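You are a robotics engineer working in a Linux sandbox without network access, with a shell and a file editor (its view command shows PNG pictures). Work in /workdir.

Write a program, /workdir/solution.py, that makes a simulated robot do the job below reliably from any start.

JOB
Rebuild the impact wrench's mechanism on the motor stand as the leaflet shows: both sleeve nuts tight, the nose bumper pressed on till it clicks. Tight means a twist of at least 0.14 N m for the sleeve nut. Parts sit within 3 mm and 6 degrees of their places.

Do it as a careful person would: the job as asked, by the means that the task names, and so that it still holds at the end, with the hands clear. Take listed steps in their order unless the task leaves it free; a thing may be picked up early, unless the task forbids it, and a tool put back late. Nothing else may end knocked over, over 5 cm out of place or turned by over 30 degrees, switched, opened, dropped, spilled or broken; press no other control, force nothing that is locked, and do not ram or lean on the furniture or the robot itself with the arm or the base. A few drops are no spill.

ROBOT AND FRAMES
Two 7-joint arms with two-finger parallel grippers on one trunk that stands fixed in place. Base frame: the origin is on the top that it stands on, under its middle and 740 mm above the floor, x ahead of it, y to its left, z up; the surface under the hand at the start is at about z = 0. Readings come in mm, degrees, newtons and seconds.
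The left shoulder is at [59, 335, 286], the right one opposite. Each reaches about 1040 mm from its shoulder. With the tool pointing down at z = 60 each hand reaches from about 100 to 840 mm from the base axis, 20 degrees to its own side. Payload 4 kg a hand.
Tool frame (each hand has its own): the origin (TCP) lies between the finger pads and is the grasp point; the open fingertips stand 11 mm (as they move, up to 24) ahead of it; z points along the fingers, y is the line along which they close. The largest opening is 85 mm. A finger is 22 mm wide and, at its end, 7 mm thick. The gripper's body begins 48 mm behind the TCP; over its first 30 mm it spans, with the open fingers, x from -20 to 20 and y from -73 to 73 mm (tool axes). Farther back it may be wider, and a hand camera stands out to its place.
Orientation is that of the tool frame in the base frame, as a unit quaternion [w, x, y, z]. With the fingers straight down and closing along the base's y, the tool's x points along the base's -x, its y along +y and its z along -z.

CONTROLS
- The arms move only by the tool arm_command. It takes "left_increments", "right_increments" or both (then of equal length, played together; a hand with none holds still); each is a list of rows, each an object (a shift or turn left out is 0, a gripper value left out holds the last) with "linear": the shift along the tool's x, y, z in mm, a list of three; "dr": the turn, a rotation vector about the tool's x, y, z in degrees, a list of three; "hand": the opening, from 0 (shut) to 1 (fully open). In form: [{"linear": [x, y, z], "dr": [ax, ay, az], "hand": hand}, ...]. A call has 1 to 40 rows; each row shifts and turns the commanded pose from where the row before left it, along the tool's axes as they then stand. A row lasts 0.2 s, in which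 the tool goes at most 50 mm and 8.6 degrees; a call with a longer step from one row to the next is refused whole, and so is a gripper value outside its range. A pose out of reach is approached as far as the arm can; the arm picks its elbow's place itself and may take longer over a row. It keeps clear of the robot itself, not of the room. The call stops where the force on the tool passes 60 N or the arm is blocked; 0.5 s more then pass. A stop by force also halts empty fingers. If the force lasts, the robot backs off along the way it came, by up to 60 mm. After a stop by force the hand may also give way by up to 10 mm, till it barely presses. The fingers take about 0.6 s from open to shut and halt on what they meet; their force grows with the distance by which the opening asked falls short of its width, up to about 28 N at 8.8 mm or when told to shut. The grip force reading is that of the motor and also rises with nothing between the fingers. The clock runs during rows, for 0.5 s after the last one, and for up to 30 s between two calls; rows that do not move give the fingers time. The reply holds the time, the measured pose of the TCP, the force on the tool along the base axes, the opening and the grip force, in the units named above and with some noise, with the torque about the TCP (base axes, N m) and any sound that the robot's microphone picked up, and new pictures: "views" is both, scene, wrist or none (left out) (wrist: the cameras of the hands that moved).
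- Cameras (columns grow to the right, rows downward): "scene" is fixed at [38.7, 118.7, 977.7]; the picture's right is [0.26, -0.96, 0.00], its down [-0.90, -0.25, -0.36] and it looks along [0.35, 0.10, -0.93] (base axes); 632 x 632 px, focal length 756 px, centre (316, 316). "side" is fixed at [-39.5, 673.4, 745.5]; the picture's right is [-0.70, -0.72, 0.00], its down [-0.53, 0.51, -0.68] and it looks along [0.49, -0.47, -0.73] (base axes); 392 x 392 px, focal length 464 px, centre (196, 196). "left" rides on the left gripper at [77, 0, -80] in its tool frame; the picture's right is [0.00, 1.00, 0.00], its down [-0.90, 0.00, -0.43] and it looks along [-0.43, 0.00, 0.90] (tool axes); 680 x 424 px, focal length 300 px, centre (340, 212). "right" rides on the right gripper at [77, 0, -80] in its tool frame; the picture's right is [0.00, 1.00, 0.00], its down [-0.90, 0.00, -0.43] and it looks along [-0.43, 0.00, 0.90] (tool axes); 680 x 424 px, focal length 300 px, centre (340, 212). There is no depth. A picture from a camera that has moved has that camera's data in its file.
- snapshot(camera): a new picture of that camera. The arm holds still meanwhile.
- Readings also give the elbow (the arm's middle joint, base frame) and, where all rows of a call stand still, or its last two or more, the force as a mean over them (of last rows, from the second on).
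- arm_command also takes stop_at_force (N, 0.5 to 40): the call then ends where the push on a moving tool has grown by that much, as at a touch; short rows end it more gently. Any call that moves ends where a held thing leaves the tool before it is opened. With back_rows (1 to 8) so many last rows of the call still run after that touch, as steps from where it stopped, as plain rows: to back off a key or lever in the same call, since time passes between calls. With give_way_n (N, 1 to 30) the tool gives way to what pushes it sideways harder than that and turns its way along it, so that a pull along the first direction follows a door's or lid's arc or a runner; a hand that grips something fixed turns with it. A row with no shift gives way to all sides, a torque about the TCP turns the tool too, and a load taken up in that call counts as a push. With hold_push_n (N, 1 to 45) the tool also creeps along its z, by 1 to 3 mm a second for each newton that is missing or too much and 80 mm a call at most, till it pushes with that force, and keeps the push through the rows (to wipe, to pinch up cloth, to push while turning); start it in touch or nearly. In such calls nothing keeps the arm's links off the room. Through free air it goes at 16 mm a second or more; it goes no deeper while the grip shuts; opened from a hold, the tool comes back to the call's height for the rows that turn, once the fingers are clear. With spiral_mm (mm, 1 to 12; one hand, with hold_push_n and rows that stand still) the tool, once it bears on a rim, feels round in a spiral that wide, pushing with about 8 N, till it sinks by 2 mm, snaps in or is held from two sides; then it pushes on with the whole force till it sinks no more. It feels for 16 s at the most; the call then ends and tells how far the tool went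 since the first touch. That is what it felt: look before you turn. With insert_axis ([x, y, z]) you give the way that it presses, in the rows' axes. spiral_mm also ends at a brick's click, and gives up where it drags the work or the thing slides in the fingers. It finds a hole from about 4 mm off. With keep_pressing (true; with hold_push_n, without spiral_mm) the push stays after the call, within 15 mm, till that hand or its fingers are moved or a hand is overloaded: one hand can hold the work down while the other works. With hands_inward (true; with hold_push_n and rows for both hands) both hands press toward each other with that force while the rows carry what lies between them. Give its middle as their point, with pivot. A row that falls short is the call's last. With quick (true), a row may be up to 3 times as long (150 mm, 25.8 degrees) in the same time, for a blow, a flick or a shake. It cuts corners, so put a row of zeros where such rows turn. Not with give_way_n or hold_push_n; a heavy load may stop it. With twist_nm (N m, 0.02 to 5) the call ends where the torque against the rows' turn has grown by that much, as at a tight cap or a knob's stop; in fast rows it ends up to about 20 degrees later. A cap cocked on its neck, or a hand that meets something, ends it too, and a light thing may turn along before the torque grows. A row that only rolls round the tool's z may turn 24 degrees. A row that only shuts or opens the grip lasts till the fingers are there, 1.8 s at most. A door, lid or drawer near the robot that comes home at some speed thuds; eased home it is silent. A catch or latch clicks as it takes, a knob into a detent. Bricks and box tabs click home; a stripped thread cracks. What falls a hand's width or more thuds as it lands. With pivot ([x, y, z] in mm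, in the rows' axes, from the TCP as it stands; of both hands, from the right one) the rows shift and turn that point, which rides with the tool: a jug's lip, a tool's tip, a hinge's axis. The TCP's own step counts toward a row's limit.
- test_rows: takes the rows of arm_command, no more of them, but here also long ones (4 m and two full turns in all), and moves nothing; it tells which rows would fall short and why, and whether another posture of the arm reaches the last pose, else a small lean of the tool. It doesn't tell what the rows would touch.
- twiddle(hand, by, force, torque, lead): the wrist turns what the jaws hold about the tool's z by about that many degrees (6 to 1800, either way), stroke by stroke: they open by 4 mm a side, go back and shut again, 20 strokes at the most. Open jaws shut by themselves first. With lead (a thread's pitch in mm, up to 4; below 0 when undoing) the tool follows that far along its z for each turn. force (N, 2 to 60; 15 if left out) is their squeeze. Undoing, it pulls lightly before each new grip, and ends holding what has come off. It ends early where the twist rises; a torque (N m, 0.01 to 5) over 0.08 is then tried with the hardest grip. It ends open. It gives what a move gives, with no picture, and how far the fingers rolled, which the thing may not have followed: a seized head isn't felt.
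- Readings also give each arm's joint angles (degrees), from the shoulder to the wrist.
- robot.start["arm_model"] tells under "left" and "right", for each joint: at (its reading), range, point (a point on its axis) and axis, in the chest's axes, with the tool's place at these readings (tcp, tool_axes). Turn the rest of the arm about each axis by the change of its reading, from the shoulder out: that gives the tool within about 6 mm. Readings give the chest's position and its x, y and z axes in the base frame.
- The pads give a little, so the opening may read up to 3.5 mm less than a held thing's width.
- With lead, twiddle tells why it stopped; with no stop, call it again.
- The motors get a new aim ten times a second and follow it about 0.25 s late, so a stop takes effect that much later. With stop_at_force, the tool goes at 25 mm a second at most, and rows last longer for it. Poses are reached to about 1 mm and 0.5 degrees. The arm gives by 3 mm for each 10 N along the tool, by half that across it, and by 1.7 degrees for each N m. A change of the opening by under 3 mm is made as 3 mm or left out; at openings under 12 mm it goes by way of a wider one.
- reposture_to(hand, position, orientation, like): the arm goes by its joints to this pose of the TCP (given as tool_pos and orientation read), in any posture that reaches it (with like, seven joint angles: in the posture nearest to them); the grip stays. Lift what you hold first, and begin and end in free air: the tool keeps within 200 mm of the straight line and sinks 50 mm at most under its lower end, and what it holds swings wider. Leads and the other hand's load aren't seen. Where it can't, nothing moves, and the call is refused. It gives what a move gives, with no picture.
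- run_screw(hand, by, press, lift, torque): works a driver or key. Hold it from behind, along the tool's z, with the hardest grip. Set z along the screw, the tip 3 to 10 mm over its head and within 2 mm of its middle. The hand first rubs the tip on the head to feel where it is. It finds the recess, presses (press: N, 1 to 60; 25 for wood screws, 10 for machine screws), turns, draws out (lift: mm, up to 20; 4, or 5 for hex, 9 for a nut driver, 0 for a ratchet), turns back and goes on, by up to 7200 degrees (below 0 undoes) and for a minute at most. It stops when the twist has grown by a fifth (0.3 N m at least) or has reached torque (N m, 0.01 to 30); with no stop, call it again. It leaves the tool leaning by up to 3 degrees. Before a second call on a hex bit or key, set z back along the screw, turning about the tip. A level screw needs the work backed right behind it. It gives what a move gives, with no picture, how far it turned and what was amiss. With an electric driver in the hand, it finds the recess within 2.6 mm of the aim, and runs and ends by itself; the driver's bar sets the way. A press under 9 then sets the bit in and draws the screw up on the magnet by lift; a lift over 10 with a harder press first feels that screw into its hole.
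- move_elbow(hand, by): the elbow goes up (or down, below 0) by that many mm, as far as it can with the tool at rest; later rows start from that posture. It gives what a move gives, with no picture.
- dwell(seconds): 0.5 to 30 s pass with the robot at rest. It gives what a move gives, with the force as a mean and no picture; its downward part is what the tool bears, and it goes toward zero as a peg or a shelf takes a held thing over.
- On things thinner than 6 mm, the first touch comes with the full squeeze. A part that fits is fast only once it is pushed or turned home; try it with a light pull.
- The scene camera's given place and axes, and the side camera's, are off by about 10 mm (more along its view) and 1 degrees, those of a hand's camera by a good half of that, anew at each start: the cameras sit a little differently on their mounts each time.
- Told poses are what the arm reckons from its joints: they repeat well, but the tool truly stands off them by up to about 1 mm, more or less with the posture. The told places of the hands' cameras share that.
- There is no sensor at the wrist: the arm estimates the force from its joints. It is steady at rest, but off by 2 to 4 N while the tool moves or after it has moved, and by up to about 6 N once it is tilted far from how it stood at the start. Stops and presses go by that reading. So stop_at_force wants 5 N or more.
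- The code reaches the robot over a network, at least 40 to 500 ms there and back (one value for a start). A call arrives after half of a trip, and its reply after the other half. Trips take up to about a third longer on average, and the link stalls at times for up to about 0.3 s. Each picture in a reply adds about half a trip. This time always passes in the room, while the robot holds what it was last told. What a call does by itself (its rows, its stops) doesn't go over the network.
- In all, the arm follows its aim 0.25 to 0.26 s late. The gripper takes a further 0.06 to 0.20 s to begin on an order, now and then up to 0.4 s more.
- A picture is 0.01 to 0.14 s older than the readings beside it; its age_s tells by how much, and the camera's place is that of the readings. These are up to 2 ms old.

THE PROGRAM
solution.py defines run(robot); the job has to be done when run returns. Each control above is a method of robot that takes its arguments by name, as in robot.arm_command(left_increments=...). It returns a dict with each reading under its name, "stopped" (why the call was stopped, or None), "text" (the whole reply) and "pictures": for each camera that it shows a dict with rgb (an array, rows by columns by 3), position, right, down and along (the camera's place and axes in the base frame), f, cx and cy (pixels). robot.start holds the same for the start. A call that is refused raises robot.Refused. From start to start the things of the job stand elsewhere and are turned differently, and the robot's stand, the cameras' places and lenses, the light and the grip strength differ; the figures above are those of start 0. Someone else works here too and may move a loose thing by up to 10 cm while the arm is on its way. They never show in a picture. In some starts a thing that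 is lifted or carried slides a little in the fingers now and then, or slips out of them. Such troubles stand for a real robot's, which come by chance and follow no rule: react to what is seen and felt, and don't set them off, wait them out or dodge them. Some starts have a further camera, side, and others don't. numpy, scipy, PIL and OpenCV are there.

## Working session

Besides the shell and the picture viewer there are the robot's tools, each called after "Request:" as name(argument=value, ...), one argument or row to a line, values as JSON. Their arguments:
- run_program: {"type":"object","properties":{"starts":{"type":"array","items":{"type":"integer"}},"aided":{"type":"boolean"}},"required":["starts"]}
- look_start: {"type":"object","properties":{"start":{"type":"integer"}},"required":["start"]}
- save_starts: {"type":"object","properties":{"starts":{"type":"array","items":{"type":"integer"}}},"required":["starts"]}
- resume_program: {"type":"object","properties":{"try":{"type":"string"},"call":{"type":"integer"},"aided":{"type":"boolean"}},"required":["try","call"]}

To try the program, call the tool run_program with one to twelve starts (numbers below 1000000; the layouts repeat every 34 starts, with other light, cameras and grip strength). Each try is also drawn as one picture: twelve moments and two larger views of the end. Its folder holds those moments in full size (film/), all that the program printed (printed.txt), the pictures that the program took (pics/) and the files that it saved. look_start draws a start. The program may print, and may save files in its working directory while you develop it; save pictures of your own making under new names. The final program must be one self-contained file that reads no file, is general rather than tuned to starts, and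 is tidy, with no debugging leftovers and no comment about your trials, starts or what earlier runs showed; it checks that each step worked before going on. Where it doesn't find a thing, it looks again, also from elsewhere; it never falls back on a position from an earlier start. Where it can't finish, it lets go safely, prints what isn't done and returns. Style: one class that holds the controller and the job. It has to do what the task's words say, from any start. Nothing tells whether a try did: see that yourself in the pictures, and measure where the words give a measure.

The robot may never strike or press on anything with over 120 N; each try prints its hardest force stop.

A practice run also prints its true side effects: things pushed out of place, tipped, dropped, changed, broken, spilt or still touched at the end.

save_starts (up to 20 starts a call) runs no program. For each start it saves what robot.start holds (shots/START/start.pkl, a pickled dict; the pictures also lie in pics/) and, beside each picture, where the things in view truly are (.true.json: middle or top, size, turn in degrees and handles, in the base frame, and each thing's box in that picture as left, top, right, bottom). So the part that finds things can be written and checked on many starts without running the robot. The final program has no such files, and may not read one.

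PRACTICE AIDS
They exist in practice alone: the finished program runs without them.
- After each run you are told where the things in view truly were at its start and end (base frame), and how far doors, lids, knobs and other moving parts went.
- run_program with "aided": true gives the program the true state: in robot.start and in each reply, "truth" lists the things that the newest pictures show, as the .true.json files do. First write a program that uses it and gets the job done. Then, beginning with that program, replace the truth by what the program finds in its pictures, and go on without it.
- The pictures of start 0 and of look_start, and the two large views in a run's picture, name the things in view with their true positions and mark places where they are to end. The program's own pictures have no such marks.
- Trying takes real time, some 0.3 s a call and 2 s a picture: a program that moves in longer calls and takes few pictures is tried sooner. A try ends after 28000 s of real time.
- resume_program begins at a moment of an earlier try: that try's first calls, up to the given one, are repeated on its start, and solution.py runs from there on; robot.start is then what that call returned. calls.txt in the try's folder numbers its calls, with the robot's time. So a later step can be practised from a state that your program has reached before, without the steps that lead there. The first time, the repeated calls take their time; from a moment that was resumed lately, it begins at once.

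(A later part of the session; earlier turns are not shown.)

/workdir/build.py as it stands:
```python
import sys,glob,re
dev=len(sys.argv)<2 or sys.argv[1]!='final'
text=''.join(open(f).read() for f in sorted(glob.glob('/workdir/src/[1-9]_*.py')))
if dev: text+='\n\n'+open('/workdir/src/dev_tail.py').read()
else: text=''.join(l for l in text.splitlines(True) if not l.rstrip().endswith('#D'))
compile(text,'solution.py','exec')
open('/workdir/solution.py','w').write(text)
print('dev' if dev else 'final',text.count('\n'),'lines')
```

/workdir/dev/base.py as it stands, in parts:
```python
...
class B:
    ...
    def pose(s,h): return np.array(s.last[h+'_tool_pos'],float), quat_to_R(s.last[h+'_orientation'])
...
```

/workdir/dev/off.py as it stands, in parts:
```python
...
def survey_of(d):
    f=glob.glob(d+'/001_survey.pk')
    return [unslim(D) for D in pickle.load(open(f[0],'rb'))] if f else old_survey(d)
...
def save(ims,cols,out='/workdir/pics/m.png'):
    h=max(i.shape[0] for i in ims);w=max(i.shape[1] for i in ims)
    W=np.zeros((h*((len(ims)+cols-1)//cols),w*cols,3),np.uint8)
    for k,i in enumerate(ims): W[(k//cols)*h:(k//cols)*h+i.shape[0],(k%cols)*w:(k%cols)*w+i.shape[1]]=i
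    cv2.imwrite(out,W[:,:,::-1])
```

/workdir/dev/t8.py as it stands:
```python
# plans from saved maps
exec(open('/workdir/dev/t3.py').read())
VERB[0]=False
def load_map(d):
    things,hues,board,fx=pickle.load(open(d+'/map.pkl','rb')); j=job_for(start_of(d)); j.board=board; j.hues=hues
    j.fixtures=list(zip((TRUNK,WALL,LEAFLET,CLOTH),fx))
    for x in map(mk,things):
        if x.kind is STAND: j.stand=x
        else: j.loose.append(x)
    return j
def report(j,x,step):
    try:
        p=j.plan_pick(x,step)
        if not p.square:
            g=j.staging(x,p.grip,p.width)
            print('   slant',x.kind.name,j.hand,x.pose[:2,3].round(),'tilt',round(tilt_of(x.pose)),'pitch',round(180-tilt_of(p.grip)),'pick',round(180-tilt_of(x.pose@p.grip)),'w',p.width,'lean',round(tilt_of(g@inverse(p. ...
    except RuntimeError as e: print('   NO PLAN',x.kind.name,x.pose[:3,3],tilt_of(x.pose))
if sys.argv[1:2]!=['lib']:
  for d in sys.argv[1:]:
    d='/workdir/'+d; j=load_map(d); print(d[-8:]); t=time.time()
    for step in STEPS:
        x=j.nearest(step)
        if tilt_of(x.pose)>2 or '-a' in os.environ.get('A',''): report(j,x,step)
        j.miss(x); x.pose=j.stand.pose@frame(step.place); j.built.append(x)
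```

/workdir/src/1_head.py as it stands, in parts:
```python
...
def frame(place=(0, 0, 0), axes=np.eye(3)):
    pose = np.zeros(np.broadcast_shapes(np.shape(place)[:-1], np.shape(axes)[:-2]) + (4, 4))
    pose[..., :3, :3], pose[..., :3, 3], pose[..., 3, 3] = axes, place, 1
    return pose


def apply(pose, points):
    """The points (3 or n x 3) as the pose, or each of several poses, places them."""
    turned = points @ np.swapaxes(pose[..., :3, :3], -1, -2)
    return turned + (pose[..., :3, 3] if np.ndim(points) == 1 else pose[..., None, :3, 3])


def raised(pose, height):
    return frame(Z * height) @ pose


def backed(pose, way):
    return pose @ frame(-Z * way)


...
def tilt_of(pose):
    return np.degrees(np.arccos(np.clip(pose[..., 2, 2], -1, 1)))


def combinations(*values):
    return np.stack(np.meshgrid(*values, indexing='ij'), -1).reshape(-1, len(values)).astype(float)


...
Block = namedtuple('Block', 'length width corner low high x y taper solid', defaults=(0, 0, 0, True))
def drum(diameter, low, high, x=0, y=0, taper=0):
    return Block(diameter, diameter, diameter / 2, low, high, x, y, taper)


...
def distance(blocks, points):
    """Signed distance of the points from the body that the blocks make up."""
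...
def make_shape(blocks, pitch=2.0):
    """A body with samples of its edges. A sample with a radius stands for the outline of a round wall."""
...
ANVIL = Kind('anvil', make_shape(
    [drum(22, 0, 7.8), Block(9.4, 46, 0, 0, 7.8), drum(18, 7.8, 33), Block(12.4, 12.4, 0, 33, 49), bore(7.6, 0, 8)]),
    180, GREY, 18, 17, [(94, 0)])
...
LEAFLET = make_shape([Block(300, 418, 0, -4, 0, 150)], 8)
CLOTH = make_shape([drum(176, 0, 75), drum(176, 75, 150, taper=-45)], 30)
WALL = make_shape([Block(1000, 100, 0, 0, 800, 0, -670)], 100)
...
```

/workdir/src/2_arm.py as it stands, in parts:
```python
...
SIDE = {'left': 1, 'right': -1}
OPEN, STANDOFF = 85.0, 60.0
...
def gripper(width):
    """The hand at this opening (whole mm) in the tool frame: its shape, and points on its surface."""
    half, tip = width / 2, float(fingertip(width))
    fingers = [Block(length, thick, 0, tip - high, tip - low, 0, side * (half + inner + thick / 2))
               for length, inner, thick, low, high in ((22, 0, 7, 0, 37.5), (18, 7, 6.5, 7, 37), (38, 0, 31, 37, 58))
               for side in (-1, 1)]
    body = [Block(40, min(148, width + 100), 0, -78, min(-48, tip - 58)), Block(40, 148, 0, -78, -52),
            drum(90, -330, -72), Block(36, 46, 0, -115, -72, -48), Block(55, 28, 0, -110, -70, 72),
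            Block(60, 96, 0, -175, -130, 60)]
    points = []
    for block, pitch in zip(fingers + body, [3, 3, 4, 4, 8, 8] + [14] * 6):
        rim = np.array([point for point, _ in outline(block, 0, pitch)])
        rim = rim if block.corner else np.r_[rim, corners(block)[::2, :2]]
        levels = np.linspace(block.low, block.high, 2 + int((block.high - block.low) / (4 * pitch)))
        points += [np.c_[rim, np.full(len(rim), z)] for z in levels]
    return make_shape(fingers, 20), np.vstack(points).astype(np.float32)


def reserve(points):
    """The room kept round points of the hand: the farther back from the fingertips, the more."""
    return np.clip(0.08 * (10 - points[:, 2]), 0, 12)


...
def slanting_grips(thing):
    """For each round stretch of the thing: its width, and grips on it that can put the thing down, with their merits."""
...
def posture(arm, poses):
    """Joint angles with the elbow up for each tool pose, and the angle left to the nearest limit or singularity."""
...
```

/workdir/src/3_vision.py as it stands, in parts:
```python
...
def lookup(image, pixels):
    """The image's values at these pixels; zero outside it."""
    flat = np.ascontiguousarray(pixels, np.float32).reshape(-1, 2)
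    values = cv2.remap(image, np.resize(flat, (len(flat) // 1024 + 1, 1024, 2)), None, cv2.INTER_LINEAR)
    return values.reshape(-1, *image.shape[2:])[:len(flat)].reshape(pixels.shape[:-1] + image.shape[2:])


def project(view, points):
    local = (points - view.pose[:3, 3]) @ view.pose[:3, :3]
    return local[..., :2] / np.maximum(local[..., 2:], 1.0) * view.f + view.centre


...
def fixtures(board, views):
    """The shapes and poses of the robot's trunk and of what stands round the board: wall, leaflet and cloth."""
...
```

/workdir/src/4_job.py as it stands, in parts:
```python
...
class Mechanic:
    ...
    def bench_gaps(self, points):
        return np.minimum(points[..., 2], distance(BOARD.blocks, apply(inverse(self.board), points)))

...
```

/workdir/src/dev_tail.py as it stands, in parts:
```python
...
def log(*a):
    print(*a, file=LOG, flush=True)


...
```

View /workdir/pics/m.png

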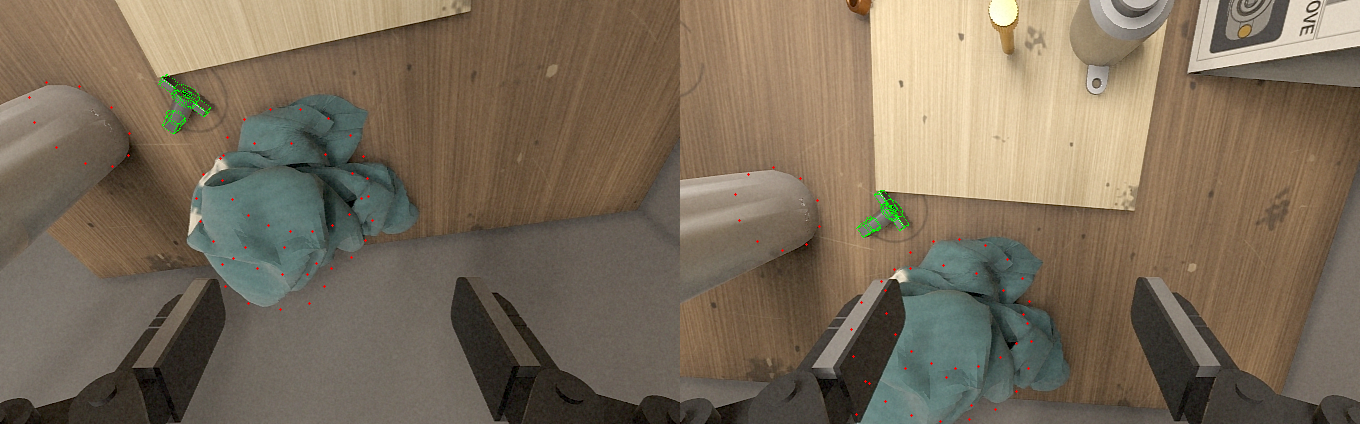

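```bash
cd /workdir && cat > dev/t10.py <<'E'
import sys; sys.argv[1:1]=['lib']
exec(open('/workdir/dev/t8.py').read())
j=load_map('/workdir/runs/010_start29')
x=[t for t in j.loose if t.kind is ANVIL][0]
print(j.arms['right'])
for j.hand in SIDE:
 print(j.hand)
 for width,grips,merits in slanting_grips(x):
    tools=x.pose@grips
    slack=np.minimum.reduce([j.slack(backed(tools, way)) for way in (0, STANDOFF)] + [j.slack(raised(tools, 50))])
    own=distance(x.kind.shape.blocks, apply(grips, gripper(round(width + 4))[1])).min(1)
    ok=(own>0.7)
    room=np.minimum.reduce([j.room(backed(tools[ok], way), size, x) for way, size in ((0, width), (0, width+7), (15, width+7), (STANDOFF, width+7))]) if ok.any() else np.zeros(0)
    print(width,len(grips),(slack>3).sum(),ok.sum(),np.sort(room)[::-1][:10])
    for k in np.argsort(-room)[:8]:
        g=grips[ok][k]; t=x.pose@g; print('   ',round(180-tilt_of(g)),round(180-tilt_of(t)),t[:3,2],t[:3,0],'merit %.1f room %.1f slack %.1f'%(merits[ok][k],room[k],slack[ok][k]), posture(j.arms[j.hand],t[None])[0].round())
E
python3 dev/t10.py
```

```text
namespace(shoulder=array([  59.8, -330. ,  285.7]), upper=np.float64(420.8313534342986), fore=np.float64(314.36377478750285), hand=np.float64(309.49999599333717), signs=array([ 1.,  1., -1.,  1., -1.,  1., -1.]), tool=array([[-1., -0.,  0.],
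       [ 0., -1., -0.],
       [ 0., -0.,  1.]]), range=array([[-175.,  175.],
       [-126.,  126.],
       [-175.,  175.],
       [   2.,  145.],
       [-175.,  175.],
       [-117.,  117.],
       [-175.,  175.]]))
left
22 420 232 0 []
18 1685 666 906 [-3.08 -4.56 -4.85 -5.6  -5.6  -5.75 -6.19 -6.35 -7.26 -8.25]
    120 31 [-0.11 -0.5  -0.86] [ 0.82  0.44 -0.36] merit -6.5 room -3.1 slack 12.7 [[ 73.  51.  -0.  92. -57.  18. -54.]]
    120 31 [-0.11 -0.5  -0.86] [ 0.82  0.44 -0.36] merit -6.8 room -4.6 slack 12.5 [[ 73.  52.  -0.  91. -56.  18. -55.]]
    110 24 [ 0.03 -0.41 -0.91] [ 0.83  0.52 -0.21] merit -6.0 room -4.8 slack 12.0 [[  79.   51.   -0.   88.  -10.   17. -104.]]
    130 38 [-0.25 -0.56 -0.79] [ 0.79  0.35 -0.51] merit -7.3 room -5.6 slack 22.1 [[ 68.  54.  -0.  92. -80.  27. -27.]]
    130 38 [-0.25 -0.56 -0.79] [-0.79 -0.35  0.51] merit -7.3 room -5.6 slack 21.5 [[ 68.  54.  -0.  92. -80.  27. 153.]]
    110 24 [ 0.03 -0.41 -0.91] [ 0.83  0.52 -0.21] merit -5.4 room -5.8 slack 11.9 [[  79.   51.   -0.   88.  -10.   17. -104.]]
    140 44 [-0.49 -0.49 -0.72] [-0.61 -0.4   0.68] merit -6.8 room -6.2 slack 42.6 [[ 61.  60.  -0.  79. -64.  48. 131.]]
    140 47 [-0.39 -0.62 -0.69] [-0.73 -0.25  0.63] merit -7.9 room -6.4 slack 10.1 [[ 62.  58.  -0.  91. -87.  39. 165.]]
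right
22 420 74 0 []
18 1685 169 906 [-3.08 -4.56 -4.85 -5.6  -5.6  -5.75 -6.19 -6.35 -7.26 -8.25]
    120 31 [-0.11 -0.5  -0.86] [ 0.82  0.44 -0.36] merit -6.5 room -3.1 slack -3.4 [[ 47.  40.  -0. 148.  39.  24. -55.]]
    120 31 [-0.11 -0.5  -0.86] [ 0.82  0.44 -0.36] merit -6.8 room -4.6 slack -4.5 [[ 47.  41.  -0. 150.  42.  22. -58.]]
    110 24 [ 0.03 -0.41 -0.91] [ 0.83  0.52 -0.21] merit -6.0 room -4.8 slack -13.1 [[  52.   39.   -0.  158.   85.   16. -105.]]
    130 38 [-0.25 -0.56 -0.79] [ 0.79  0.35 -0.51] merit -7.3 room -5.6 slack 4.6 [[ 43.  45.  -0. 140.  25.  34. -39.]]
    130 38 [-0.25 -0.56 -0.79] [-0.79 -0.35  0.51] merit -7.3 room -5.6 slack 4.6 [[ 43.  45.  -0. 140.  25.  34. 141.]]
    110 24 [ 0.03 -0.41 -0.91] [ 0.83  0.52 -0.21] merit -5.4 room -5.8 slack -13.3 [[  52.   40.   -0.  158.   88.   16. -109.]]
    140 44 [-0.49 -0.49 -0.72] [-0.61 -0.4   0.68] merit -6.8 room -6.2 slack -0.2 [[ 30.  48.  -0. 130.  14.  45. 172.]]
    140 47 [-0.39 -0.62 -0.69] [-0.73 -0.25  0.63] merit -7.9 room -6.4 slack 12.8 [[ 40.  50.  -0. 132.  18.  45. 150.]]
```

```bash
cd /workdir && cat > dev/t11.py <<'E'
import sys; sys.argv[1:1]=['lib']
exec(open('/workdir/dev/t8.py').read())
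ims=[]
for d in ['010_start29','010_start22','009_start10','010_start1','014_start2','014_start24']:
    d='/workdir/runs/'+d
    j=load_map(d); V=survey_of(d)
    c=j.board[:3,3]+[-50,-500,0]
    xs=np.arange(-130,131,2.); G=combinations(xs,xs)
    zs=np.arange(0,160,3.)
    VV=[v for v in V if lookup(v.free,project(v,c+[0,0,40]))>0]
    VV=sorted(VV,key=lambda v:norm(v.pose[:3,3]-c))[:5]
    cost=[];hull=[]
    for z in zs:
        P=np.c_[G,np.full(len(G),z)]+c*[1,1,0]
        I=np.array([lookup(v.image,project(v,P)) for v in VV]); F=np.array([lookup(v.free,project(v,P))>.99 for v in VV])
        teal=(I[...,1]>I[...,0])
        hull.append(((teal|~F).all(0)&(F.sum(0)>=2)).reshape(len(xs),-1))
        g=np.float32(np.log(I.mean(-1)+.05)).reshape(len(VV),len(xs),-1); Fm=F.reshape(g.shape)
        g=np.array([a-cv2.GaussianBlur(a,(0,0),4) for a in g])
        s=0;n=0
        for a,b in itertools.combinations(range(len(VV)),2):
            bl=lambda q:cv2.GaussianBlur(np.float32(q),(0,0),3)
            w=Fm[a]&Fm[b]
            s=s+w*bl(g[a]*g[b])/np.sqrt(bl(g[a]**2)*bl(g[b]**2)+1e-9); n=n+w
        cost.append(s/(n+.5))
    cost=np.array(cost);hull=np.array(hull)
    H=zs[np.where(hull,cost,-1).argmax(0)]*hull.any(0); Hh=(hull*zs[:,None,None]).max(0)
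    print(d[-8:],len(VV),np.percentile(H[H>0],[50,90,98]),Hh.max(), j.fixtures[-1][1][:3,3]-j.board[:3,3] if len(j.fixtures)>3 else None)
    for A in (H,Hh):
        im=cv2.resize(cv2.applyColorMap(np.uint8(A/160*255),cv2.COLORMAP_JET)[:,:,::-1],None,fx=2,fy=2,interpolation=0); cv2.circle(im,(131,131),88,(255,255,255),1); ims.append(im)
save(ims,4)
E
python3 dev/t11.py
```

```text
_start29 5 [ 66. 126. 144.] 159.0 [ -50.   -500.      0.01]
_start22 5 [ 75. 129. 135.] 159.0 [ -50. -490.    0.]Traceback (most recent call last):
  File "/workdir/dev/t11.py", line 27, in <module>
    H=zs[np.where(hull,cost,-1).argmax(0)]*hull.any(0); Hh=(hull*zs[:,None,None]).max(0)
         ~~~~~~~~^^^^^^^^^^^^^^
ValueError: operands could not be broadcast together with shapes (54,131,131) (54,) () 
```

View /workdir/pics/m.png

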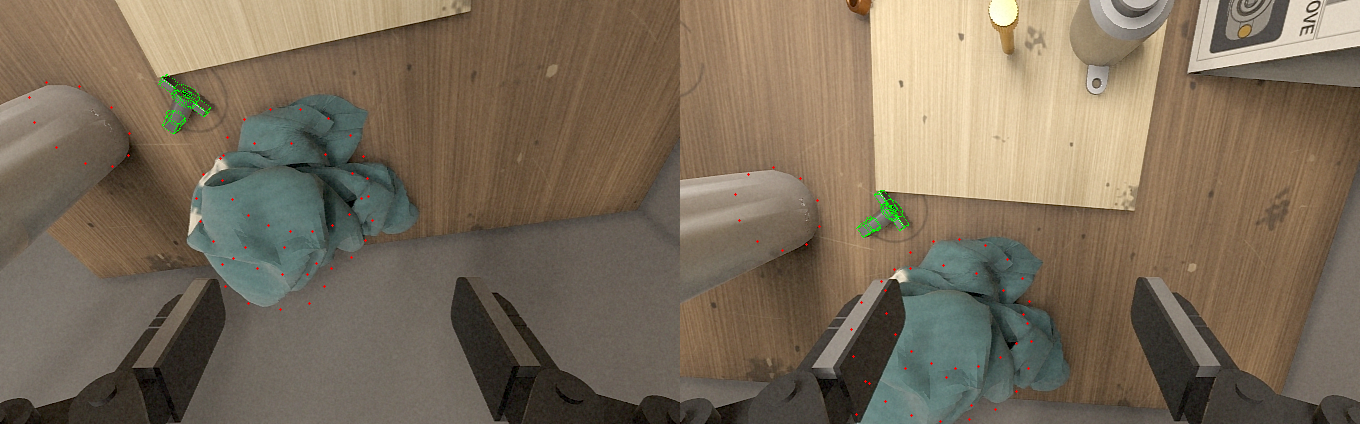

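```bash
cd /workdir && sed -i "s/    cost=\[\];hull=\[\]/    if len(VV)<3: continue\n    cost=[];hull=[]/; s/'014_start24'\]/'014_start24','010_start32','010_start13','010_start17']/" dev/t11.py && python3 dev/t11.py
```

```text
_start29 5 [ 66. 126. 144.] 159.0 [ -50.   -500.      0.01]
_start22 5 [ 75. 129. 135.] 159.0 [ -50. -490.    0.]
0_start1 5 [ 66. 129. 141.] 159.0 [ -50. -490.    0.]
4_start2 4 [ 36.  90. 141.] 159.0 [ -50. -500.    0.]
_start24 4 [ 45. 102. 129.] 159.0 [ -50. -500.    0.]
_start32 5 [ 36.  93. 147.] 159.0 [ -50. -500.    0.]
_start13 5 [ 39.  87. 144.] 159.0 [ -50. -500.    0.]
_start17 5 [ 69. 132. 144.] 159.0 [ -50. -500.    0.]
```

View /workdir/pics/m.png

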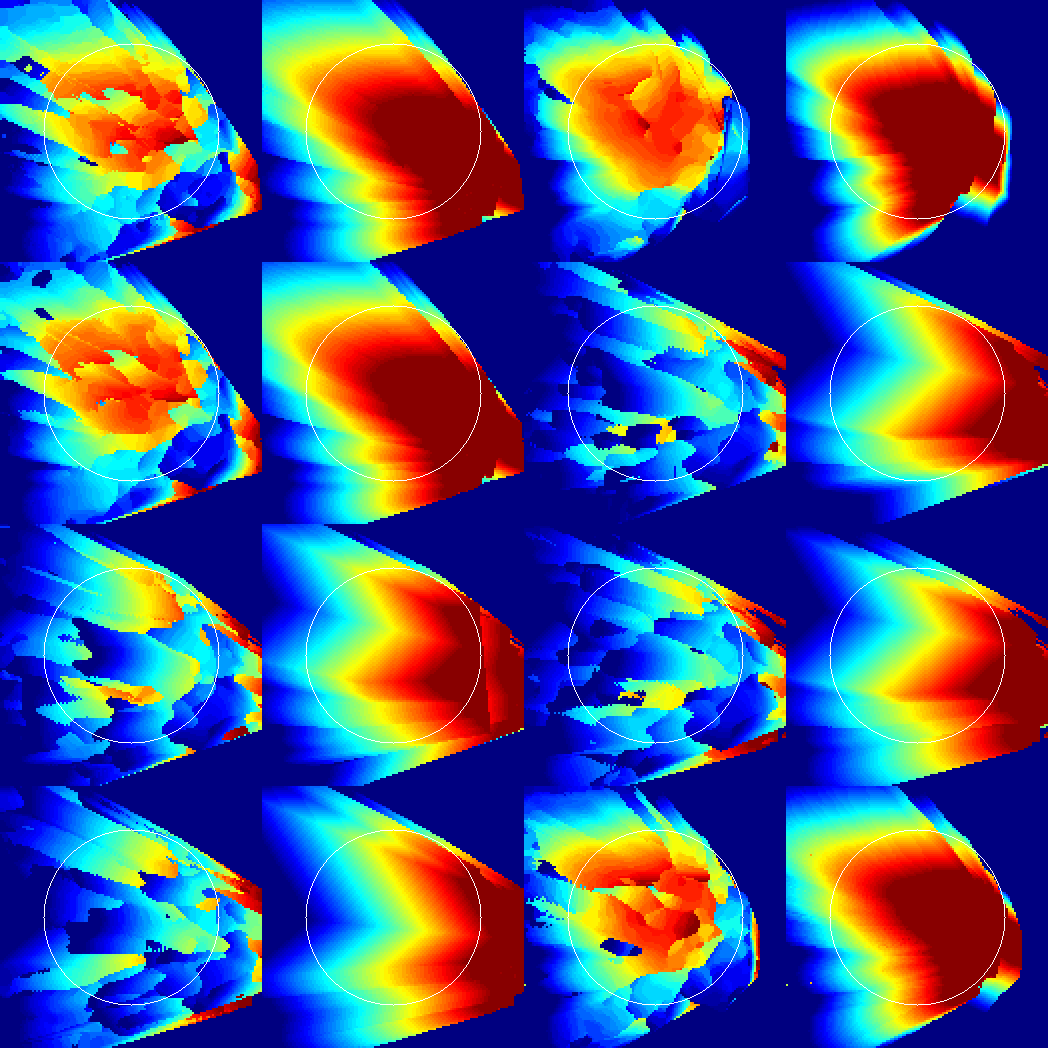

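```bash
cd /workdir && cat > dev/t11.py <<'E'
import sys; sys.argv[1:1]=['lib']
exec(open('/workdir/dev/t8.py').read())
ims=[];VV=[]
for d in ['010_start29','010_start22','010_start1','010_start17','010_start3','010_start11','010_start14','014_start15','014_start27','014_start4','014_start2']:
    d='/workdir/runs/'+d
    if not os.path.exists(d+'/map.pkl'): continue
    j=load_map(d); V=survey_of(d)
    c=j.board[:3,3]*[1,1,0]+[-50,-500,0]
    for v in V:
        v.pose=frame(-c)@v.pose
        if lookup(v.free,project(v,np.array([0,0,40.])))>0 and norm(v.pose[:2,3])<330:
            VV.append(SimpleNamespace(pose=v.pose,f=v.f,centre=v.centre,image=v.image,free=v.free)); print(d[-8:],v.pose[:3,3])
    del V
xs=np.arange(-130,131,2.); G=combinations(xs,xs)
zs=np.arange(0,160,3.)
cost=[];hull=[]
bl=lambda q:cv2.GaussianBlur(np.float32(q),(0,0),2)
for z in zs:
    P=np.c_[G,np.full(len(G),z)]
    I=np.array([lookup(v.image,project(v,P)) for v in VV]); F=np.array([lookup(v.free,project(v,P))>.99 for v in VV])
    teal=(I[...,1]>I[...,0]*.9)|(I.min(-1)>.6)
    hull.append((((~teal&F).sum(0)<=1)&(F.sum(0)>=2)).reshape(len(xs),-1))
    g=np.float32(np.log(I.mean(-1)+.05)).reshape(len(VV),len(xs),-1); Fm=F.reshape(g.shape)
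    g=np.array([a-cv2.GaussianBlur(a,(0,0),3) for a in g]); g=np.array([a/np.sqrt(bl(a*a)+1e-5) for a in g])*Fm
    n=Fm.sum(0)
    cost.append(bl((g.sum(0)**2-(g*g).sum(0))/(n*(n-1)+1)))
cost=np.array(cost);hull=np.array(hull)
H=zs[np.where(hull,cost,-1).argmax(0)]*hull.any(0); Hh=(hull*zs[:,None,None]).max(0); C=np.where(hull,cost,-1).max(0)
pickle.dump((xs,H,Hh,C),open('/workdir/dev/cloth.pkl','wb'))
for A in (H*(C>.12),Hh):
    im=cv2.resize(cv2.applyColorMap(np.uint8(A/160*255),cv2.COLORMAP_JET)[:,:,::-1],None,fx=4,fy=4,interpolation=0); cv2.circle(im,(262,262),176,(255,255,255),1)
    for k in range(-100,101,50): cv2.line(im,(262+2*k,0),(262+2*k,524),(128,128,128));cv2.line(im,(0,262+2*k),(524,262+2*k),(128,128,128))
    ims.append(im)
save(ims,2)
for i in range(10,125,5): print('%4d'%xs[i],' '.join('%3d'%(H[i,k]) if C[i,k]>.12 else '  .' for k in range(10,125,5)))
print('    ',' '.join('%3d'%xs[k] for k in range(10,125,5)))
E
python3 dev/t11.py | tail -40
```

```text
_start15 [ 42.84  65.62 321.87]
_start15 [ 67.69 250.22 345.66]
_start15 [  5.5  101.42 329.1 ]
4_start4 [ 87.3   71.2  357.39]
4_start4 [ 65.32 172.97 350.96]
4_start4 [ -7.39 200.55 336.1 ]
4_start4 [ 65.75  98.97 330.22]
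4_start4 [ 54.6   79.95 323.45]
4_start4 [ 45.47  99.25 306.4 ]
4_start4 [ 45.68  76.68 328.16]
4_start4 [ 76.93 254.28 353.57]
4_start4 [ 12.28 108.92 336.03]
4_start2 [ 93.16 263.18 346.1 ]
4_start2 [ 55.76 305.89 320.03]
4_start2 [ 37.6  289.48 299.15]
4_start2 [  7.23 302.78 324.  ]
-110   .   .   .   .   .   .   .  39   .   .   .   .   .   .   .   .   .   .   .   .   .   .   .
-100   .   .   .   .   .   .   .   .  57   .   .   .   .   .   .   .   .   .   .   .   .   .   .
 -90   .  63  66  69  72  75  72  78  81  84  87  87  96   .   .   .   .   .   .   .   .   .   .
 -80   .  75  81  84  87  90  93  96  99 102 105 105 108 114  81  81   .   .   .   .   .   .   .
 -70  78  84  93  96 102 105 108 111 114 117 117 117 117 120  99 102  63   .   .   .   .   .   .
 -60   .  90 102 108 114 117 120 120 123 126 129 129 120 126 111 111 102  75   .   .   .   .   .
 -50   .  96 108 114 120 123 126 126 120 123  96 138 126 111 123 123 114  48  57   .   .   .   .
 -40   .   . 105 117 123 126 126 126 123 126 111 120 132 138 141 129 123  54  63   .   .   .   .
 -30   .   .   . 108 126 129 129 132 123 120 117 123 135 141 144 135 126 123  30   .   .   .   .
 -20   .   .  93 102 114 126 132 132 123 123 120 123 138 135 144 135 129 126  51  45  36   .   .
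 -10   .  78  93  99 108 120 132 132 138 123 126 135 138 123 132 138 126 123  54  54  39   .   .
   0   .   .  84  93 105 114 117 129 135 138 138 141 129 141 120 114 126 120  63  60  42   .   .
  10   .   .  66  81  96 105 114 120 132 138 114 123 138 144 120 117 114 114 114  60  45   .   .
  20   .   .  63   .  87  99 108 117 120 129 135 135 132 144 117 117 114 135 111  51  39   .   .
  30   .   .  45  54  66  81  96 108 117 120 126 132 135 126 120 114 114  90  66  45  21   .   .
  40   .   .   .  42  54   .  78  93 102 111 120 126 129 126 120 135  87  33  42  48  18   .   .
  50   .  12  33  51  60  69  78  72  81   . 111 117 108 111 111 105  24  36  21  21  21   .   .
  60   .   9  33  51  57  66  75  78  84  90  96  60  66  69  51  24  36  15  21  21  24   .   .
  70   .   .   .  33  54  63  69  72  63  66  69  60  51  60  48  21  33   6   9   .   6   .   .
  80   .   .   .   .  39  48  57  54  60  60  66  60  45  57   .  12   6   6   6   0   .   .   .
  90   .   .  12  24  36  45  45  51  63  60  30  57  39  45   .   .   .   3   0   .   .   .   .
 100   .   9  18  21  27  36  42  51  51  57  60  54  30   .   .   .   .   .   .   .   .   .   .
 110   .  12  21  30  27  30  30  36  42  48  51  18   .   .   .   .   .   .   .   .   .   .   .
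     -110 -100 -90 -80 -70 -60 -50 -40 -30 -20 -10   0  10  20  30  40  50  60  70  80  90 100 110
```

View /workdir/pics/m.png

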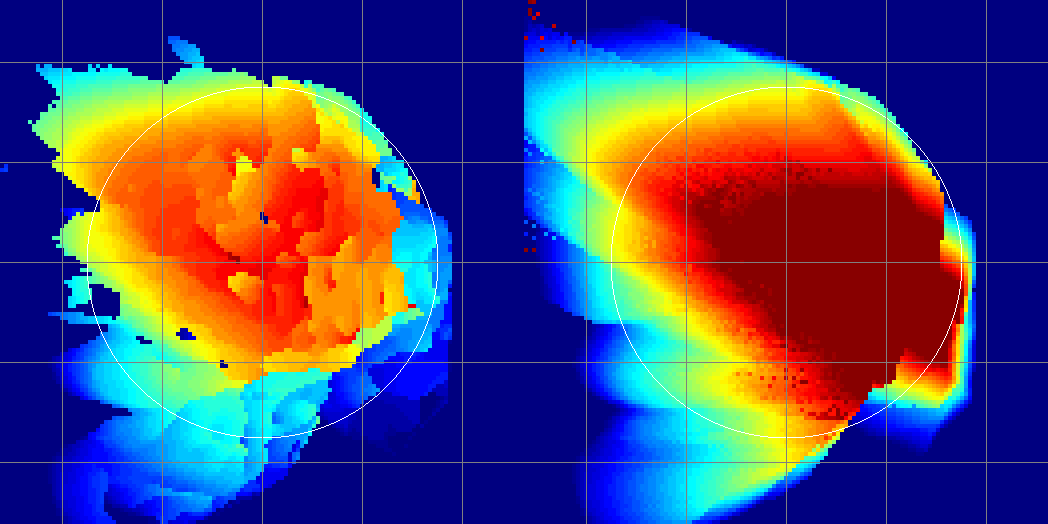

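```bash
cd /workdir && python3 - <<'E'
p='src/1_head.py'; s=open(p).read()
s=s.replace("CLOTH = make_shape([drum(176, 0, 75), drum(176, 75, 150, taper=-45)], 30)","CLOTH = make_shape([drum(176, 0, 55, 12, 4), drum(140, 0, 115, -12, -2), drum(140, 115, 145, -12, -2, -25)], 30)")
open(p,'w').write(s)
E
python3 build.py; python3 dev/t8.py runs/010_start29 runs/010_start14 runs/010_start3 runs/010_start17; ls runs/*/map.pkl
```

```text
dev 1531 lines
_start29
   NO PLAN anvil [ 195.94 -313.85   11.92] 96.74875826396806
   slant bronze bushing right [ 170. -114.] tilt 40 pitch 50 pick 10 w 26 lean 8 put 42 11.3
_start14
   slant anvil right [202.  -0.] tilt 96 pitch 90 pick 9 w 18 lean 94 put 4 5.6
0_start3
   slant anvil right [ 215. -141.] tilt 19 pitch 20 pick 5 w 18 lean 0 put 20 13.8
_start17
   slant planet gear left [204. 410.] tilt 90 pitch 50 pick 40 w 14.9 lean 35 put 15 4.2
   slant nose bumper right [ 344. -252.] tilt 24 pitch 30 pick 9 w 42 lean 0 put 30 10.6
runs/009_start0/map.pkl
runs/009_start10/map.pkl
runs/010_start1/map.pkl
runs/010_start11/map.pkl
runs/010_start13/map.pkl
runs/010_start14/map.pkl
runs/010_start17/map.pkl
runs/010_start22/map.pkl
runs/010_start29/map.pkl
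runs/010_start3/map.pkl
runs/010_start32/map.pkl
runs/014_start15/map.pkl
runs/014_start2/map.pkl
runs/014_start24/map.pkl
runs/014_start27/map.pkl
runs/014_start4/map.pkl
```

```bash
cd /workdir && python3 dev/t10.py; cat >> dev/t10.py <<'E'
j.hand='right'
width,grips,merits=list(slanting_grips(x))[1]
tools=x.pose@grips
ok=distance(x.kind.shape.blocks, apply(grips, gripper(round(width + 4))[1])).min(1)>.7
pts=gripper(25)[1]
for pitch in (90,100,110,120,130,140):
    sel=np.flatnonzero(ok&(abs(180-tilt_of(grips)-pitch)<1))
    r=j.room(tools[sel],25,x); k=sel[r.argmax()]
    P=apply(tools[k],pts)
    out=[('bench',2*j.bench_gaps(P)-reserve(pts))]+[(n,distance(s.blocks,apply(inverse(p),P))-reserve(pts)) for n,(s,p) in zip('trunk wall leaf cloth'.split(),j.fixtures)]
    print(pitch,round(j.slack(tools[k][None])[0]),[(n,round(v.min(),1),pts[v.argmin()].round()) for n,v in out if v.min()<15])
E
python3 dev/t10.py | tail -6
```

```text
namespace(shoulder=array([  59.8, -330. ,  285.7]), upper=np.float64(420.8313534342986), fore=np.float64(314.36377478750285), hand=np.float64(309.49999599333717), signs=array([ 1.,  1., -1.,  1., -1.,  1., -1.]), tool=array([[-1., -0.,  0.],
       [ 0., -1., -0.],
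       [ 0., -0.,  1.]]), range=array([[-175.,  175.],
       [-126.,  126.],
       [-175.,  175.],
       [   2.,  145.],
       [-175.,  175.],
       [-117.,  117.],
       [-175.,  175.]]))
left
22 420 232 0 []
18 1685 666 906 [ 1.18 -0.32 -1.53 -1.53 -2.13 -2.44 -2.44 -3.08 -3.99 -3.99]
    140 44 [-0.49 -0.49 -0.72] [-0.61 -0.4   0.68] merit -6.8 room 1.2 slack 42.6 [[ 61.  60.  -0.  79. -64.  48. 131.]]
    140 44 [-0.49 -0.49 -0.72] [-0.61 -0.4   0.68] merit -7.0 room -0.3 slack 42.3 [[ 61.  61.  -0.  79. -64.  47. 131.]]
    130 34 [-0.37 -0.41 -0.83] [ 0.69  0.48 -0.54] merit -6.2 room -1.5 slack 36.8 [[ 65.  57.  -0.  78. -50.  42. -65.]]
    130 34 [-0.37 -0.41 -0.83] [-0.69 -0.48  0.54] merit -6.2 room -1.5 slack 36.8 [[ 65.  57.  -0.  78. -50.  42. 115.]]
    140 44 [-0.49 -0.49 -0.72] [-0.61 -0.4   0.68] merit -7.0 room -2.1 slack 42.1 [[ 62.  61.  -0.  79. -64.  47. 131.]]
    130 34 [-0.37 -0.41 -0.83] [ 0.69  0.48 -0.54] merit -6.2 room -2.4 slack 36.6 [[ 66.  58.  -0.  78. -50.  42. -65.]]
    130 34 [-0.37 -0.41 -0.83] [-0.69 -0.48  0.54] merit -6.2 room -2.4 slack 36.6 [[ 66.  58.  -0.  78. -50.  42. 115.]]
    120 31 [-0.11 -0.5  -0.86] [ 0.82  0.44 -0.36] merit -6.5 room -3.1 slack 12.7 [[ 73.  51.  -0.  92. -57.  18. -54.]]
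right
22 420 74 0 []
18 1685 169 906 [ 1.18 -0.32 -1.53 -1.53 -2.13 -2.44 -2.44 -3.08 -3.99 -3.99]
    140 44 [-0.49 -0.49 -0.72] [-0.61 -0.4   0.68] merit -6.8 room 1.2 slack -0.2 [[ 30.  48.  -0. 130.  14.  45. 172.]]
    140 44 [-0.49 -0.49 -0.72] [-0.61 -0.4   0.68] merit -7.0 room -0.3 slack -0.1 [[ 30.  48.  -0. 131.  15.  44. 171.]]
    130 34 [-0.37 -0.41 -0.83] [ 0.69  0.48 -0.54] merit -6.2 room -1.5 slack 6.0 [[ 30.  41.  -0. 139.  18.  34. -11.]]
    130 34 [-0.37 -0.41 -0.83] [-0.69 -0.48  0.54] merit -6.2 room -1.5 slack 0.3 [[ 30.  41.  -0. 139.  18.  34. 169.]]
    140 44 [-0.49 -0.49 -0.72] [-0.61 -0.4   0.68] merit -7.0 room -2.1 slack 0.1 [[ 30.  48.  -0. 132.  15.  43. 171.]]
    130 34 [-0.37 -0.41 -0.83] [ 0.69  0.48 -0.54] merit -6.2 room -2.4 slack 5.7 [[ 30.  42.  -0. 139.  19.  33. -11.]]
    130 34 [-0.37 -0.41 -0.83] [-0.69 -0.48  0.54] merit -6.2 room -2.4 slack 0.5 [[ 30.  42.  -0. 139.  19.  33. 169.]]
    120 31 [-0.11 -0.5  -0.86] [ 0.82  0.44 -0.36] merit -6.5 room -3.1 slack -3.4 [[ 47.  40.  -0. 148.  39.  24. -55.]]
90 -20 [('bench', np.float64(2.3), array([-11.,  20.,  24.], dtype=float32)), ('trunk', np.float64(-2.4), array([-20., -74., -78.], dtype=float32)), ('cloth', np.float64(-27.8), array([ -2.,  74., -78.], dtype=float32))]
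100 -23 [('bench', np.float64(10.6), array([ 11., -20.,  24.], dtype=float32)), ('trunk', np.float64(-6.4), array([ -66.,  -23., -115.], dtype=float32)), ('cloth', np.float64(-8.3), array([-16.,  74., -52.], dtype=float32))]
110 -13 [('bench', np.float64(-1.8), array([ 11., -20.,  24.], dtype=float32)), ('trunk', np.float64(-4.8), array([-66., -23., -72.], dtype=float32)), ('cloth', np.float64(7.7), array([ -2.,  74., -52.], dtype=float32))]
120 -3 [('bench', np.float64(-3.1), array([ 11., -20.,  24.], dtype=float32)), ('trunk', np.float64(14.0), array([-66., -23., -72.], dtype=float32)), ('cloth', np.float64(7.9), array([ -2.,  74., -52.], dtype=float32))]
130 6 [('bench', np.float64(5.1), array([ 11., -20.,  24.], dtype=float32)), ('cloth', np.float64(-1.5), array([-20.,  74., -52.], dtype=float32))]
140 3 [('bench', np.float64(4.3), array([-11.,  20.,  24.], dtype=float32)), ('cloth', np.float64(1.2), array([-20., -74., -52.], dtype=float32))]
```

```bash
cd /workdir && python3 - <<'E'
p='src/2_arm.py'; s=open(p).read()
s=s.replace("""Block(40, 148, 0, -78, -52),
            drum""","""
            Block(40, min(148, 129 + 0.3 * width), 0, -78, -52),
            drum""").replace("tip - 58)), \n","tip - 58)),\n")
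open(p,'w').write(s)
E
python3 build.py; python3 dev/t8.py runs/010_start29; sed -n 18,26p src/2_arm.py
```

```text
dev 1532 lines
_start29
   slant anvil right [ 196. -314.] tilt 97 pitch 130 pick 34 w 18 lean 94 put 36 -2.8
   slant bronze bushing right [ 170. -114.] tilt 40 pitch 50 pick 10 w 26 lean 8 put 42 11.3
@lru_cache(None)
def gripper(width):
    """The hand at this opening (whole mm) in the tool frame: its shape, and points on its surface."""
    half, tip = width / 2, float(fingertip(width))
    fingers = [Block(length, thick, 0, tip - high, tip - low, 0, side * (half + inner + thick / 2))
               for length, inner, thick, low, high in ((22, 0, 7, 0, 37.5), (18, 7, 6.5, 7, 37), (38, 0, 31, 37, 58))
               for side in (-1, 1)]
    body = [Block(40, min(148, width + 100), 0, -78, min(-48, tip - 58)),
            Block(40, min(148, 129 + 0.3 * width), 0, -78, -52),
```

Request:
run_program(
  starts=[2,9,15,29,10,14],
  aided=true,
)

```text
start 2: the program ran to its end; ended at 2225 s after 930 calls; force stops 0; side effects: none; picture: runs/017_start2/film.png
truly, at the start (base frame, mm): motor stand middle [381.0, -36.0, 57.0], turned -90.0 degrees; sun gear middle [131.0, 153.0, 6.0], turned -12.0 degrees; planet gear middle [260.0, 185.0, 18.0], turned -147.0 degrees; planet gear middle [305.0, 302.0, 18.0], turned 21.0 degrees; planet gear middle [296.0, 24.0, 18.0], turned -132.0 degrees; ring gear middle [487.0, 0.0, 18.0], turned 175.0 degrees; cam shaft middle [334.0, 203.0, 43.0], turned 149.0 degrees; spring seat middle [241.0, 133.0, 19.0], turned -135.0 degrees; hammer spring middle [489.0, -117.0, 23.0], turned -41.0 degrees; impact hammer middle [341.0, 122.0, 26.0], turned 73.0 degrees; square drive anvil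 middle [299.0, -382.0, 37.0], turned -128.0 degrees; bronze bushing middle [155.0, -197.0, 6.0], turned 21.0 degrees; hammer case middle [466.0, -229.0, 60.0], turned -90.0 degrees; sleeve nut middle [358.0, -176.0, 55.0], turned -90.0 degrees; sleeve nut middle [358.0, -246.0, 55.0], turned -90.0 degrees; nose bumper middle [282.0, -86.0, 19.0], turned 128.0 degrees
truly, at the end (base frame, mm): motor stand middle [382.0, -36.0, 57.0], turned -90.0 degrees; planet gear middle [374.0, -23.0, 88.0], turned 28.0 degrees; planet gear middle [374.0, -48.0, 88.0], turned -9.0 degrees; planet gear middle [396.0, -36.0, 88.0], turned 52.0 degrees; ring gear middle [381.0, -37.0, 88.0], turned -130.0 degrees; cam shaft middle [382.0, -36.0, 125.0], turned 150.0 degrees; spring seat middle [382.0, -37.0, 106.0], turned 114.0 degrees; hammer spring middle [382.0, -37.0, 115.0], turned -61.0 degrees; impact hammer middle [382.0, -36.0, 140.0], turned -91.0 degrees; square drive anvil middle [382.0, -37.0, 172.0], turned -90.0 degrees; bronze bushing middle [382.0, -37.0, 161.0], turned -59.0 degrees; hammer case middle [382.0, -36.0, 130.0], turned -90.0 degrees; sleeve nut middle [382.0, 10.0, 131.0], turned -85.0 degrees; sleeve nut middle [382.0, -82.0, 131.0], turned -76.0 degrees; nose bumper middle [283.0, -86.0, 19.0], turned 128.0 degrees; teal t-shirt middle [314.0, -552.0, 44.0], its own corners (two of the hem, then the upper outer ends) [[322.0, -646.0, 3.0], [295.0, -541.0, 2.0], [442.0, -633.0, 12.0], [254.0, -621.0, 1.0]], the middle of its top edge [345.0, -442.0, 4.0], 12% lying open
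spring seat: the fingers closed on something else
impact hammer: it slipped out of the fingers
impact hammer: it slipped out of the fingers
nose bumper: it has not clicked
nose bumper: it has not clicked
nose bumper: it has not clicked
nose bumper: it has not clicked
nose bumper: it has not clicked
nose bumper: it has not clicked
nose bumper: it has not clicked
nose bumper: it has not clicked
nose bumper: it has not clicked
nose bumper: it has not clicked
nose bumper: it has not clicked
nose bumper: it has not clicked
Not put on: nose bumper

start 9: the program ran to its end; ended at 2187 s after 933 calls; force stops 0; side effects: none; picture: runs/017_start9/film.png
truly, at the start (base frame, mm): motor stand middle [381.0, -36.0, 57.0], turned -90.0 degrees; sun gear middle [213.0, 126.0, 6.0], turned 112.0 degrees; planet gear middle [375.0, 243.0, 18.0], turned 112.0 degrees; planet gear middle [327.0, 304.0, 18.0], turned 127.0 degrees; planet gear middle [255.0, 236.0, 18.0], turned -123.0 degrees; ring gear middle [350.0, 83.0, 18.0], turned 96.0 degrees; cam shaft middle [330.0, 192.0, 43.0], turned -122.0 degrees; spring seat middle [161.0, 152.0, 7.0], turned 85.0 degrees; hammer spring middle [484.0, -105.0, 23.0], turned 36.0 degrees; impact hammer middle [464.0, 141.0, 26.0], turned -42.0 degrees; square drive anvil middle [355.0, -366.0, 37.0], turned 24.0 degrees; bronze bushing middle [303.0, -389.0, 18.0], turned 66.0 degrees; hammer case middle [446.0, -226.0, 60.0], turned -90.0 degrees; sleeve nut middle [358.0, -176.0, 55.0], turned -90.0 degrees; sleeve nut middle [358.0, -246.0, 55.0], turned -90.0 degrees; nose bumper middle [123.0, -108.0, 7.0], turned 117.0 degrees
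truly, at the end (base frame, mm): motor stand middle [380.0, -36.0, 57.0], turned -87.0 degrees; planet gear middle [395.0, -36.0, 88.0], turned -3.0 degrees; planet gear middle [373.0, -49.0, 88.0], turned -100.0 degrees; planet gear middle [373.0, -24.0, 88.0], turned -140.0 degrees; ring gear middle [380.0, -37.0, 88.0], turned 9.0 degrees; cam shaft middle [380.0, -37.0, 125.0], turned 152.0 degrees; spring seat middle [380.0, -37.0, 106.0], turned 120.0 degrees; hammer spring middle [380.0, -37.0, 115.0], turned -128.0 degrees; impact hammer middle [381.0, -37.0, 140.0], turned -84.0 degrees; square drive anvil middle [381.0, -37.0, 172.0], turned 93.0 degrees; bronze bushing middle [381.0, -37.0, 161.0], turned 49.0 degrees; hammer case middle [381.0, -37.0, 130.0], turned -87.0 degrees; sleeve nut middle [378.0, 10.0, 131.0], turned 10.0 degrees; sleeve nut middle [382.0, -82.0, 131.0], turned 140.0 degrees; nose bumper middle [321.0, -200.0, 19.0], turned 98.0 degrees; teal t-shirt middle [314.0, -552.0, 44.0], its own corners (two of the hem, then the upper outer ends) [[322.0, -646.0, 3.0], [295.0, -541.0, 2.0], [442.0, -633.0, 12.0], [254.0, -621.0, 1.0]], the middle of its top edge [345.0, -442.0, 4.0], 12% lying open
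ring gear: it slipped out of the fingers
ring gear: it slipped out of the fingers
cam shaft: it slipped out of the fingers
nose bumper: it has not clicked
nose bumper: it has not clicked
nose bumper: it has not clicked
nose bumper: it has not clicked
nose bumper: it has not clicked
nose bumper: it has not clicked
nose bumper: it has not clicked
nose bumper: it has not clicked
nose bumper: it has not clicked
nose bumper: it has not clicked
nose bumper: it has not clicked
nose bumper: it has not clicked
Not put on: nose bumper

start 15: the simulator could not run this start; take another

start 29: the program ran to its end; ended at 1732 s after 1119 calls; force stops 0; side effects: none; picture: runs/017_start29/film.png
truly, at the start (base frame, mm): motor stand middle [291.0, 63.0, 57.0], turned 54.0 degrees; sun gear middle [340.0, 403.0, 18.0], turned -59.0 degrees; planet gear middle [183.0, 363.0, 18.0], turned -135.0 degrees; planet gear middle [166.0, 228.0, 6.0], turned -43.0 degrees; planet gear middle [183.0, 317.0, 18.0], turned 84.0 degrees; ring gear middle [279.0, 229.0, 18.0], turned -98.0 degrees; cam shaft middle [423.0, 195.0, 43.0], turned 94.0 degrees; spring seat middle [257.0, 382.0, 19.0], turned 122.0 degrees; hammer spring middle [368.0, 195.0, 23.0], turned 109.0 degrees; impact hammer middle [401.0, 299.0, 26.0], turned -90.0 degrees; square drive anvil middle [178.0, -330.0, 10.0], turned 159.0 degrees; bronze bushing middle [166.0, -114.0, 12.0], turned 67.0 degrees; hammer case middle [396.0, -126.0, 60.0], turned -90.0 degrees; sleeve nut middle [308.0, -76.0, 55.0], turned -90.0 degrees; sleeve nut middle [308.0, -146.0, 55.0], turned -90.0 degrees; nose bumper middle [137.0, 16.0, 7.0], turned -86.0 degrees
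truly, at the end (base frame, mm): motor stand middle [291.0, 63.0, 57.0], turned 54.0 degrees; planet gear middle [304.0, 69.0, 88.0], turned -174.0 degrees; ring gear middle [291.0, 63.0, 88.0], turned -170.0 degrees; cam shaft middle [291.0, 63.0, 125.0], turned 174.0 degrees; spring seat middle [290.0, 63.0, 106.0], turned 31.0 degrees; hammer spring middle [290.0, 63.0, 115.0], turned -98.0 degrees; impact hammer middle [290.0, 63.0, 140.0], turned -128.0 degrees; square drive anvil middle [340.0, -240.0, 22.0], turned -160.0 degrees; bronze bushing middle [165.0, -114.0, 11.0], turned 66.0 degrees; hammer case middle [396.0, -126.0, 60.0], turned -90.0 degrees; sleeve nut middle [308.0, -76.0, 55.0], turned -90.0 degrees; sleeve nut middle [308.0, -146.0, 55.0], turned -90.0 degrees; nose bumper middle [137.0, 16.0, 7.0], turned -86.0 degrees; teal t-shirt middle [263.0, -452.0, 44.0], its own corners (two of the hem, then the upper outer ends) [[271.0, -546.0, 3.0], [244.0, -442.0, 2.0], [392.0, -533.0, 12.0], [204.0, -521.0, 1.0]], the middle of its top edge [295.0, -342.0, 4.0], 12% lying open
sun gear: it hangs askew in the fingers
planet gear: it is not seen in its place
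anvil: it will not stand for a grip from above
anvil: it will not stand for a grip from above
anvil: it will not stand for a grip from above
anvil: it will not stand for a grip from above
anvil: it will not stand for a grip from above
anvil: it will not stand for a grip from above
anvil: it will not stand for a grip from above
anvil: it will not stand for a grip from above
anvil: it will not stand for a grip from above
anvil: it will not stand for a grip from above
anvil: it will not stand for a grip from above
anvil: it will not stand for a grip from above
Not put on: anvil, bronze bushing, hammer case, sleeve nut, sleeve nut, nose bumper

start 10: the program ran to its end; ended at 872 s after 408 calls; force stops 0; side effects: none; picture: runs/017_start10/film.png
truly, at the start (base frame, mm): motor stand middle [381.0, -136.0, 57.0], turned -90.0 degrees; sun gear middle [283.0, 64.0, 18.0], turned -150.0 degrees; planet gear middle [177.0, 34.0, 6.0], turned 141.0 degrees; planet gear middle [236.0, 125.0, 18.0], turned -127.0 degrees; planet gear middle [374.0, 272.0, 6.0], turned -51.0 degrees; ring gear middle [358.0, 9.0, 18.0], turned -90.0 degrees; cam shaft middle [358.0, 99.0, 43.0], turned -90.0 degrees; spring seat middle [316.0, 244.0, 7.0], turned 12.0 degrees; hammer spring middle [476.0, -75.0, 23.0], turned 133.0 degrees; impact hammer middle [430.0, 72.0, 26.0], turned 121.0 degrees; square drive anvil middle [315.0, -528.0, 10.0], turned -66.0 degrees; bronze bushing middle [151.0, -174.0, 6.0], turned -36.0 degrees; hammer case middle [450.0, -283.0, 60.0], turned 97.0 degrees; sleeve nut middle [358.0, -276.0, 55.0], turned -90.0 degrees; sleeve nut middle [358.0, -346.0, 55.0], turned -90.0 degrees; nose bumper middle [212.0, -314.0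, 13.0], turned 157.0 degrees
truly, at the end (base frame, mm): motor stand middle [381.0, -136.0, 57.0], turned -90.0 degrees; sun gear middle [381.0, -136.0, 88.0], turned -12.0 degrees; planet gear middle [395.0, -136.0, 88.0], turned -120.0 degrees; planet gear middle [374.0, -124.0, 88.0], turned 102.0 degrees; ring gear middle [381.0, -136.0, 88.0], turned -120.0 degrees; cam shaft middle [381.0, -136.0, 125.0], turned -90.0 degrees; spring seat middle [380.0, -135.0, 106.0], turned -8.0 degrees; hammer spring middle [380.0, -135.0, 115.0], turned -139.0 degrees; impact hammer middle [381.0, -135.0, 140.0], turned -88.0 degrees; square drive anvil middle [315.0, -528.0, 10.0], turned -66.0 degrees; bronze bushing middle [151.0, -174.0, 6.0], turned -36.0 degrees; hammer case middle [450.0, -283.0, 60.0], turned 97.0 degrees; sleeve nut middle [358.0, -276.0, 55.0], turned -90.0 degrees; sleeve nut middle [358.0, -346.0, 55.0], turned -90.0 degrees; nose bumper middle [211.0, -314.0, 13.0], turned 157.0 degrees; teal t-shirt middle [314.0, -652.0, 44.0], its own corners (two of the hem, then the upper outer ends) [[322.0, -746.0, 3.0], [295.0, -641.0, 2.0], [442.0, -733.0, 12.0], [254.0, -721.0, 1.0]], the middle of its top edge [345.0, -542.0, 4.0], 12% lying open
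anvil: it found no way there; nothing moved
anvil: neither hand can get at it
anvil: it found no way there; nothing moved
not found: anvil
Not put on: anvil, bronze bushing, hammer case, sleeve nut, sleeve nut, nose bumper

start 14: the simulator could not run this start; take another
```

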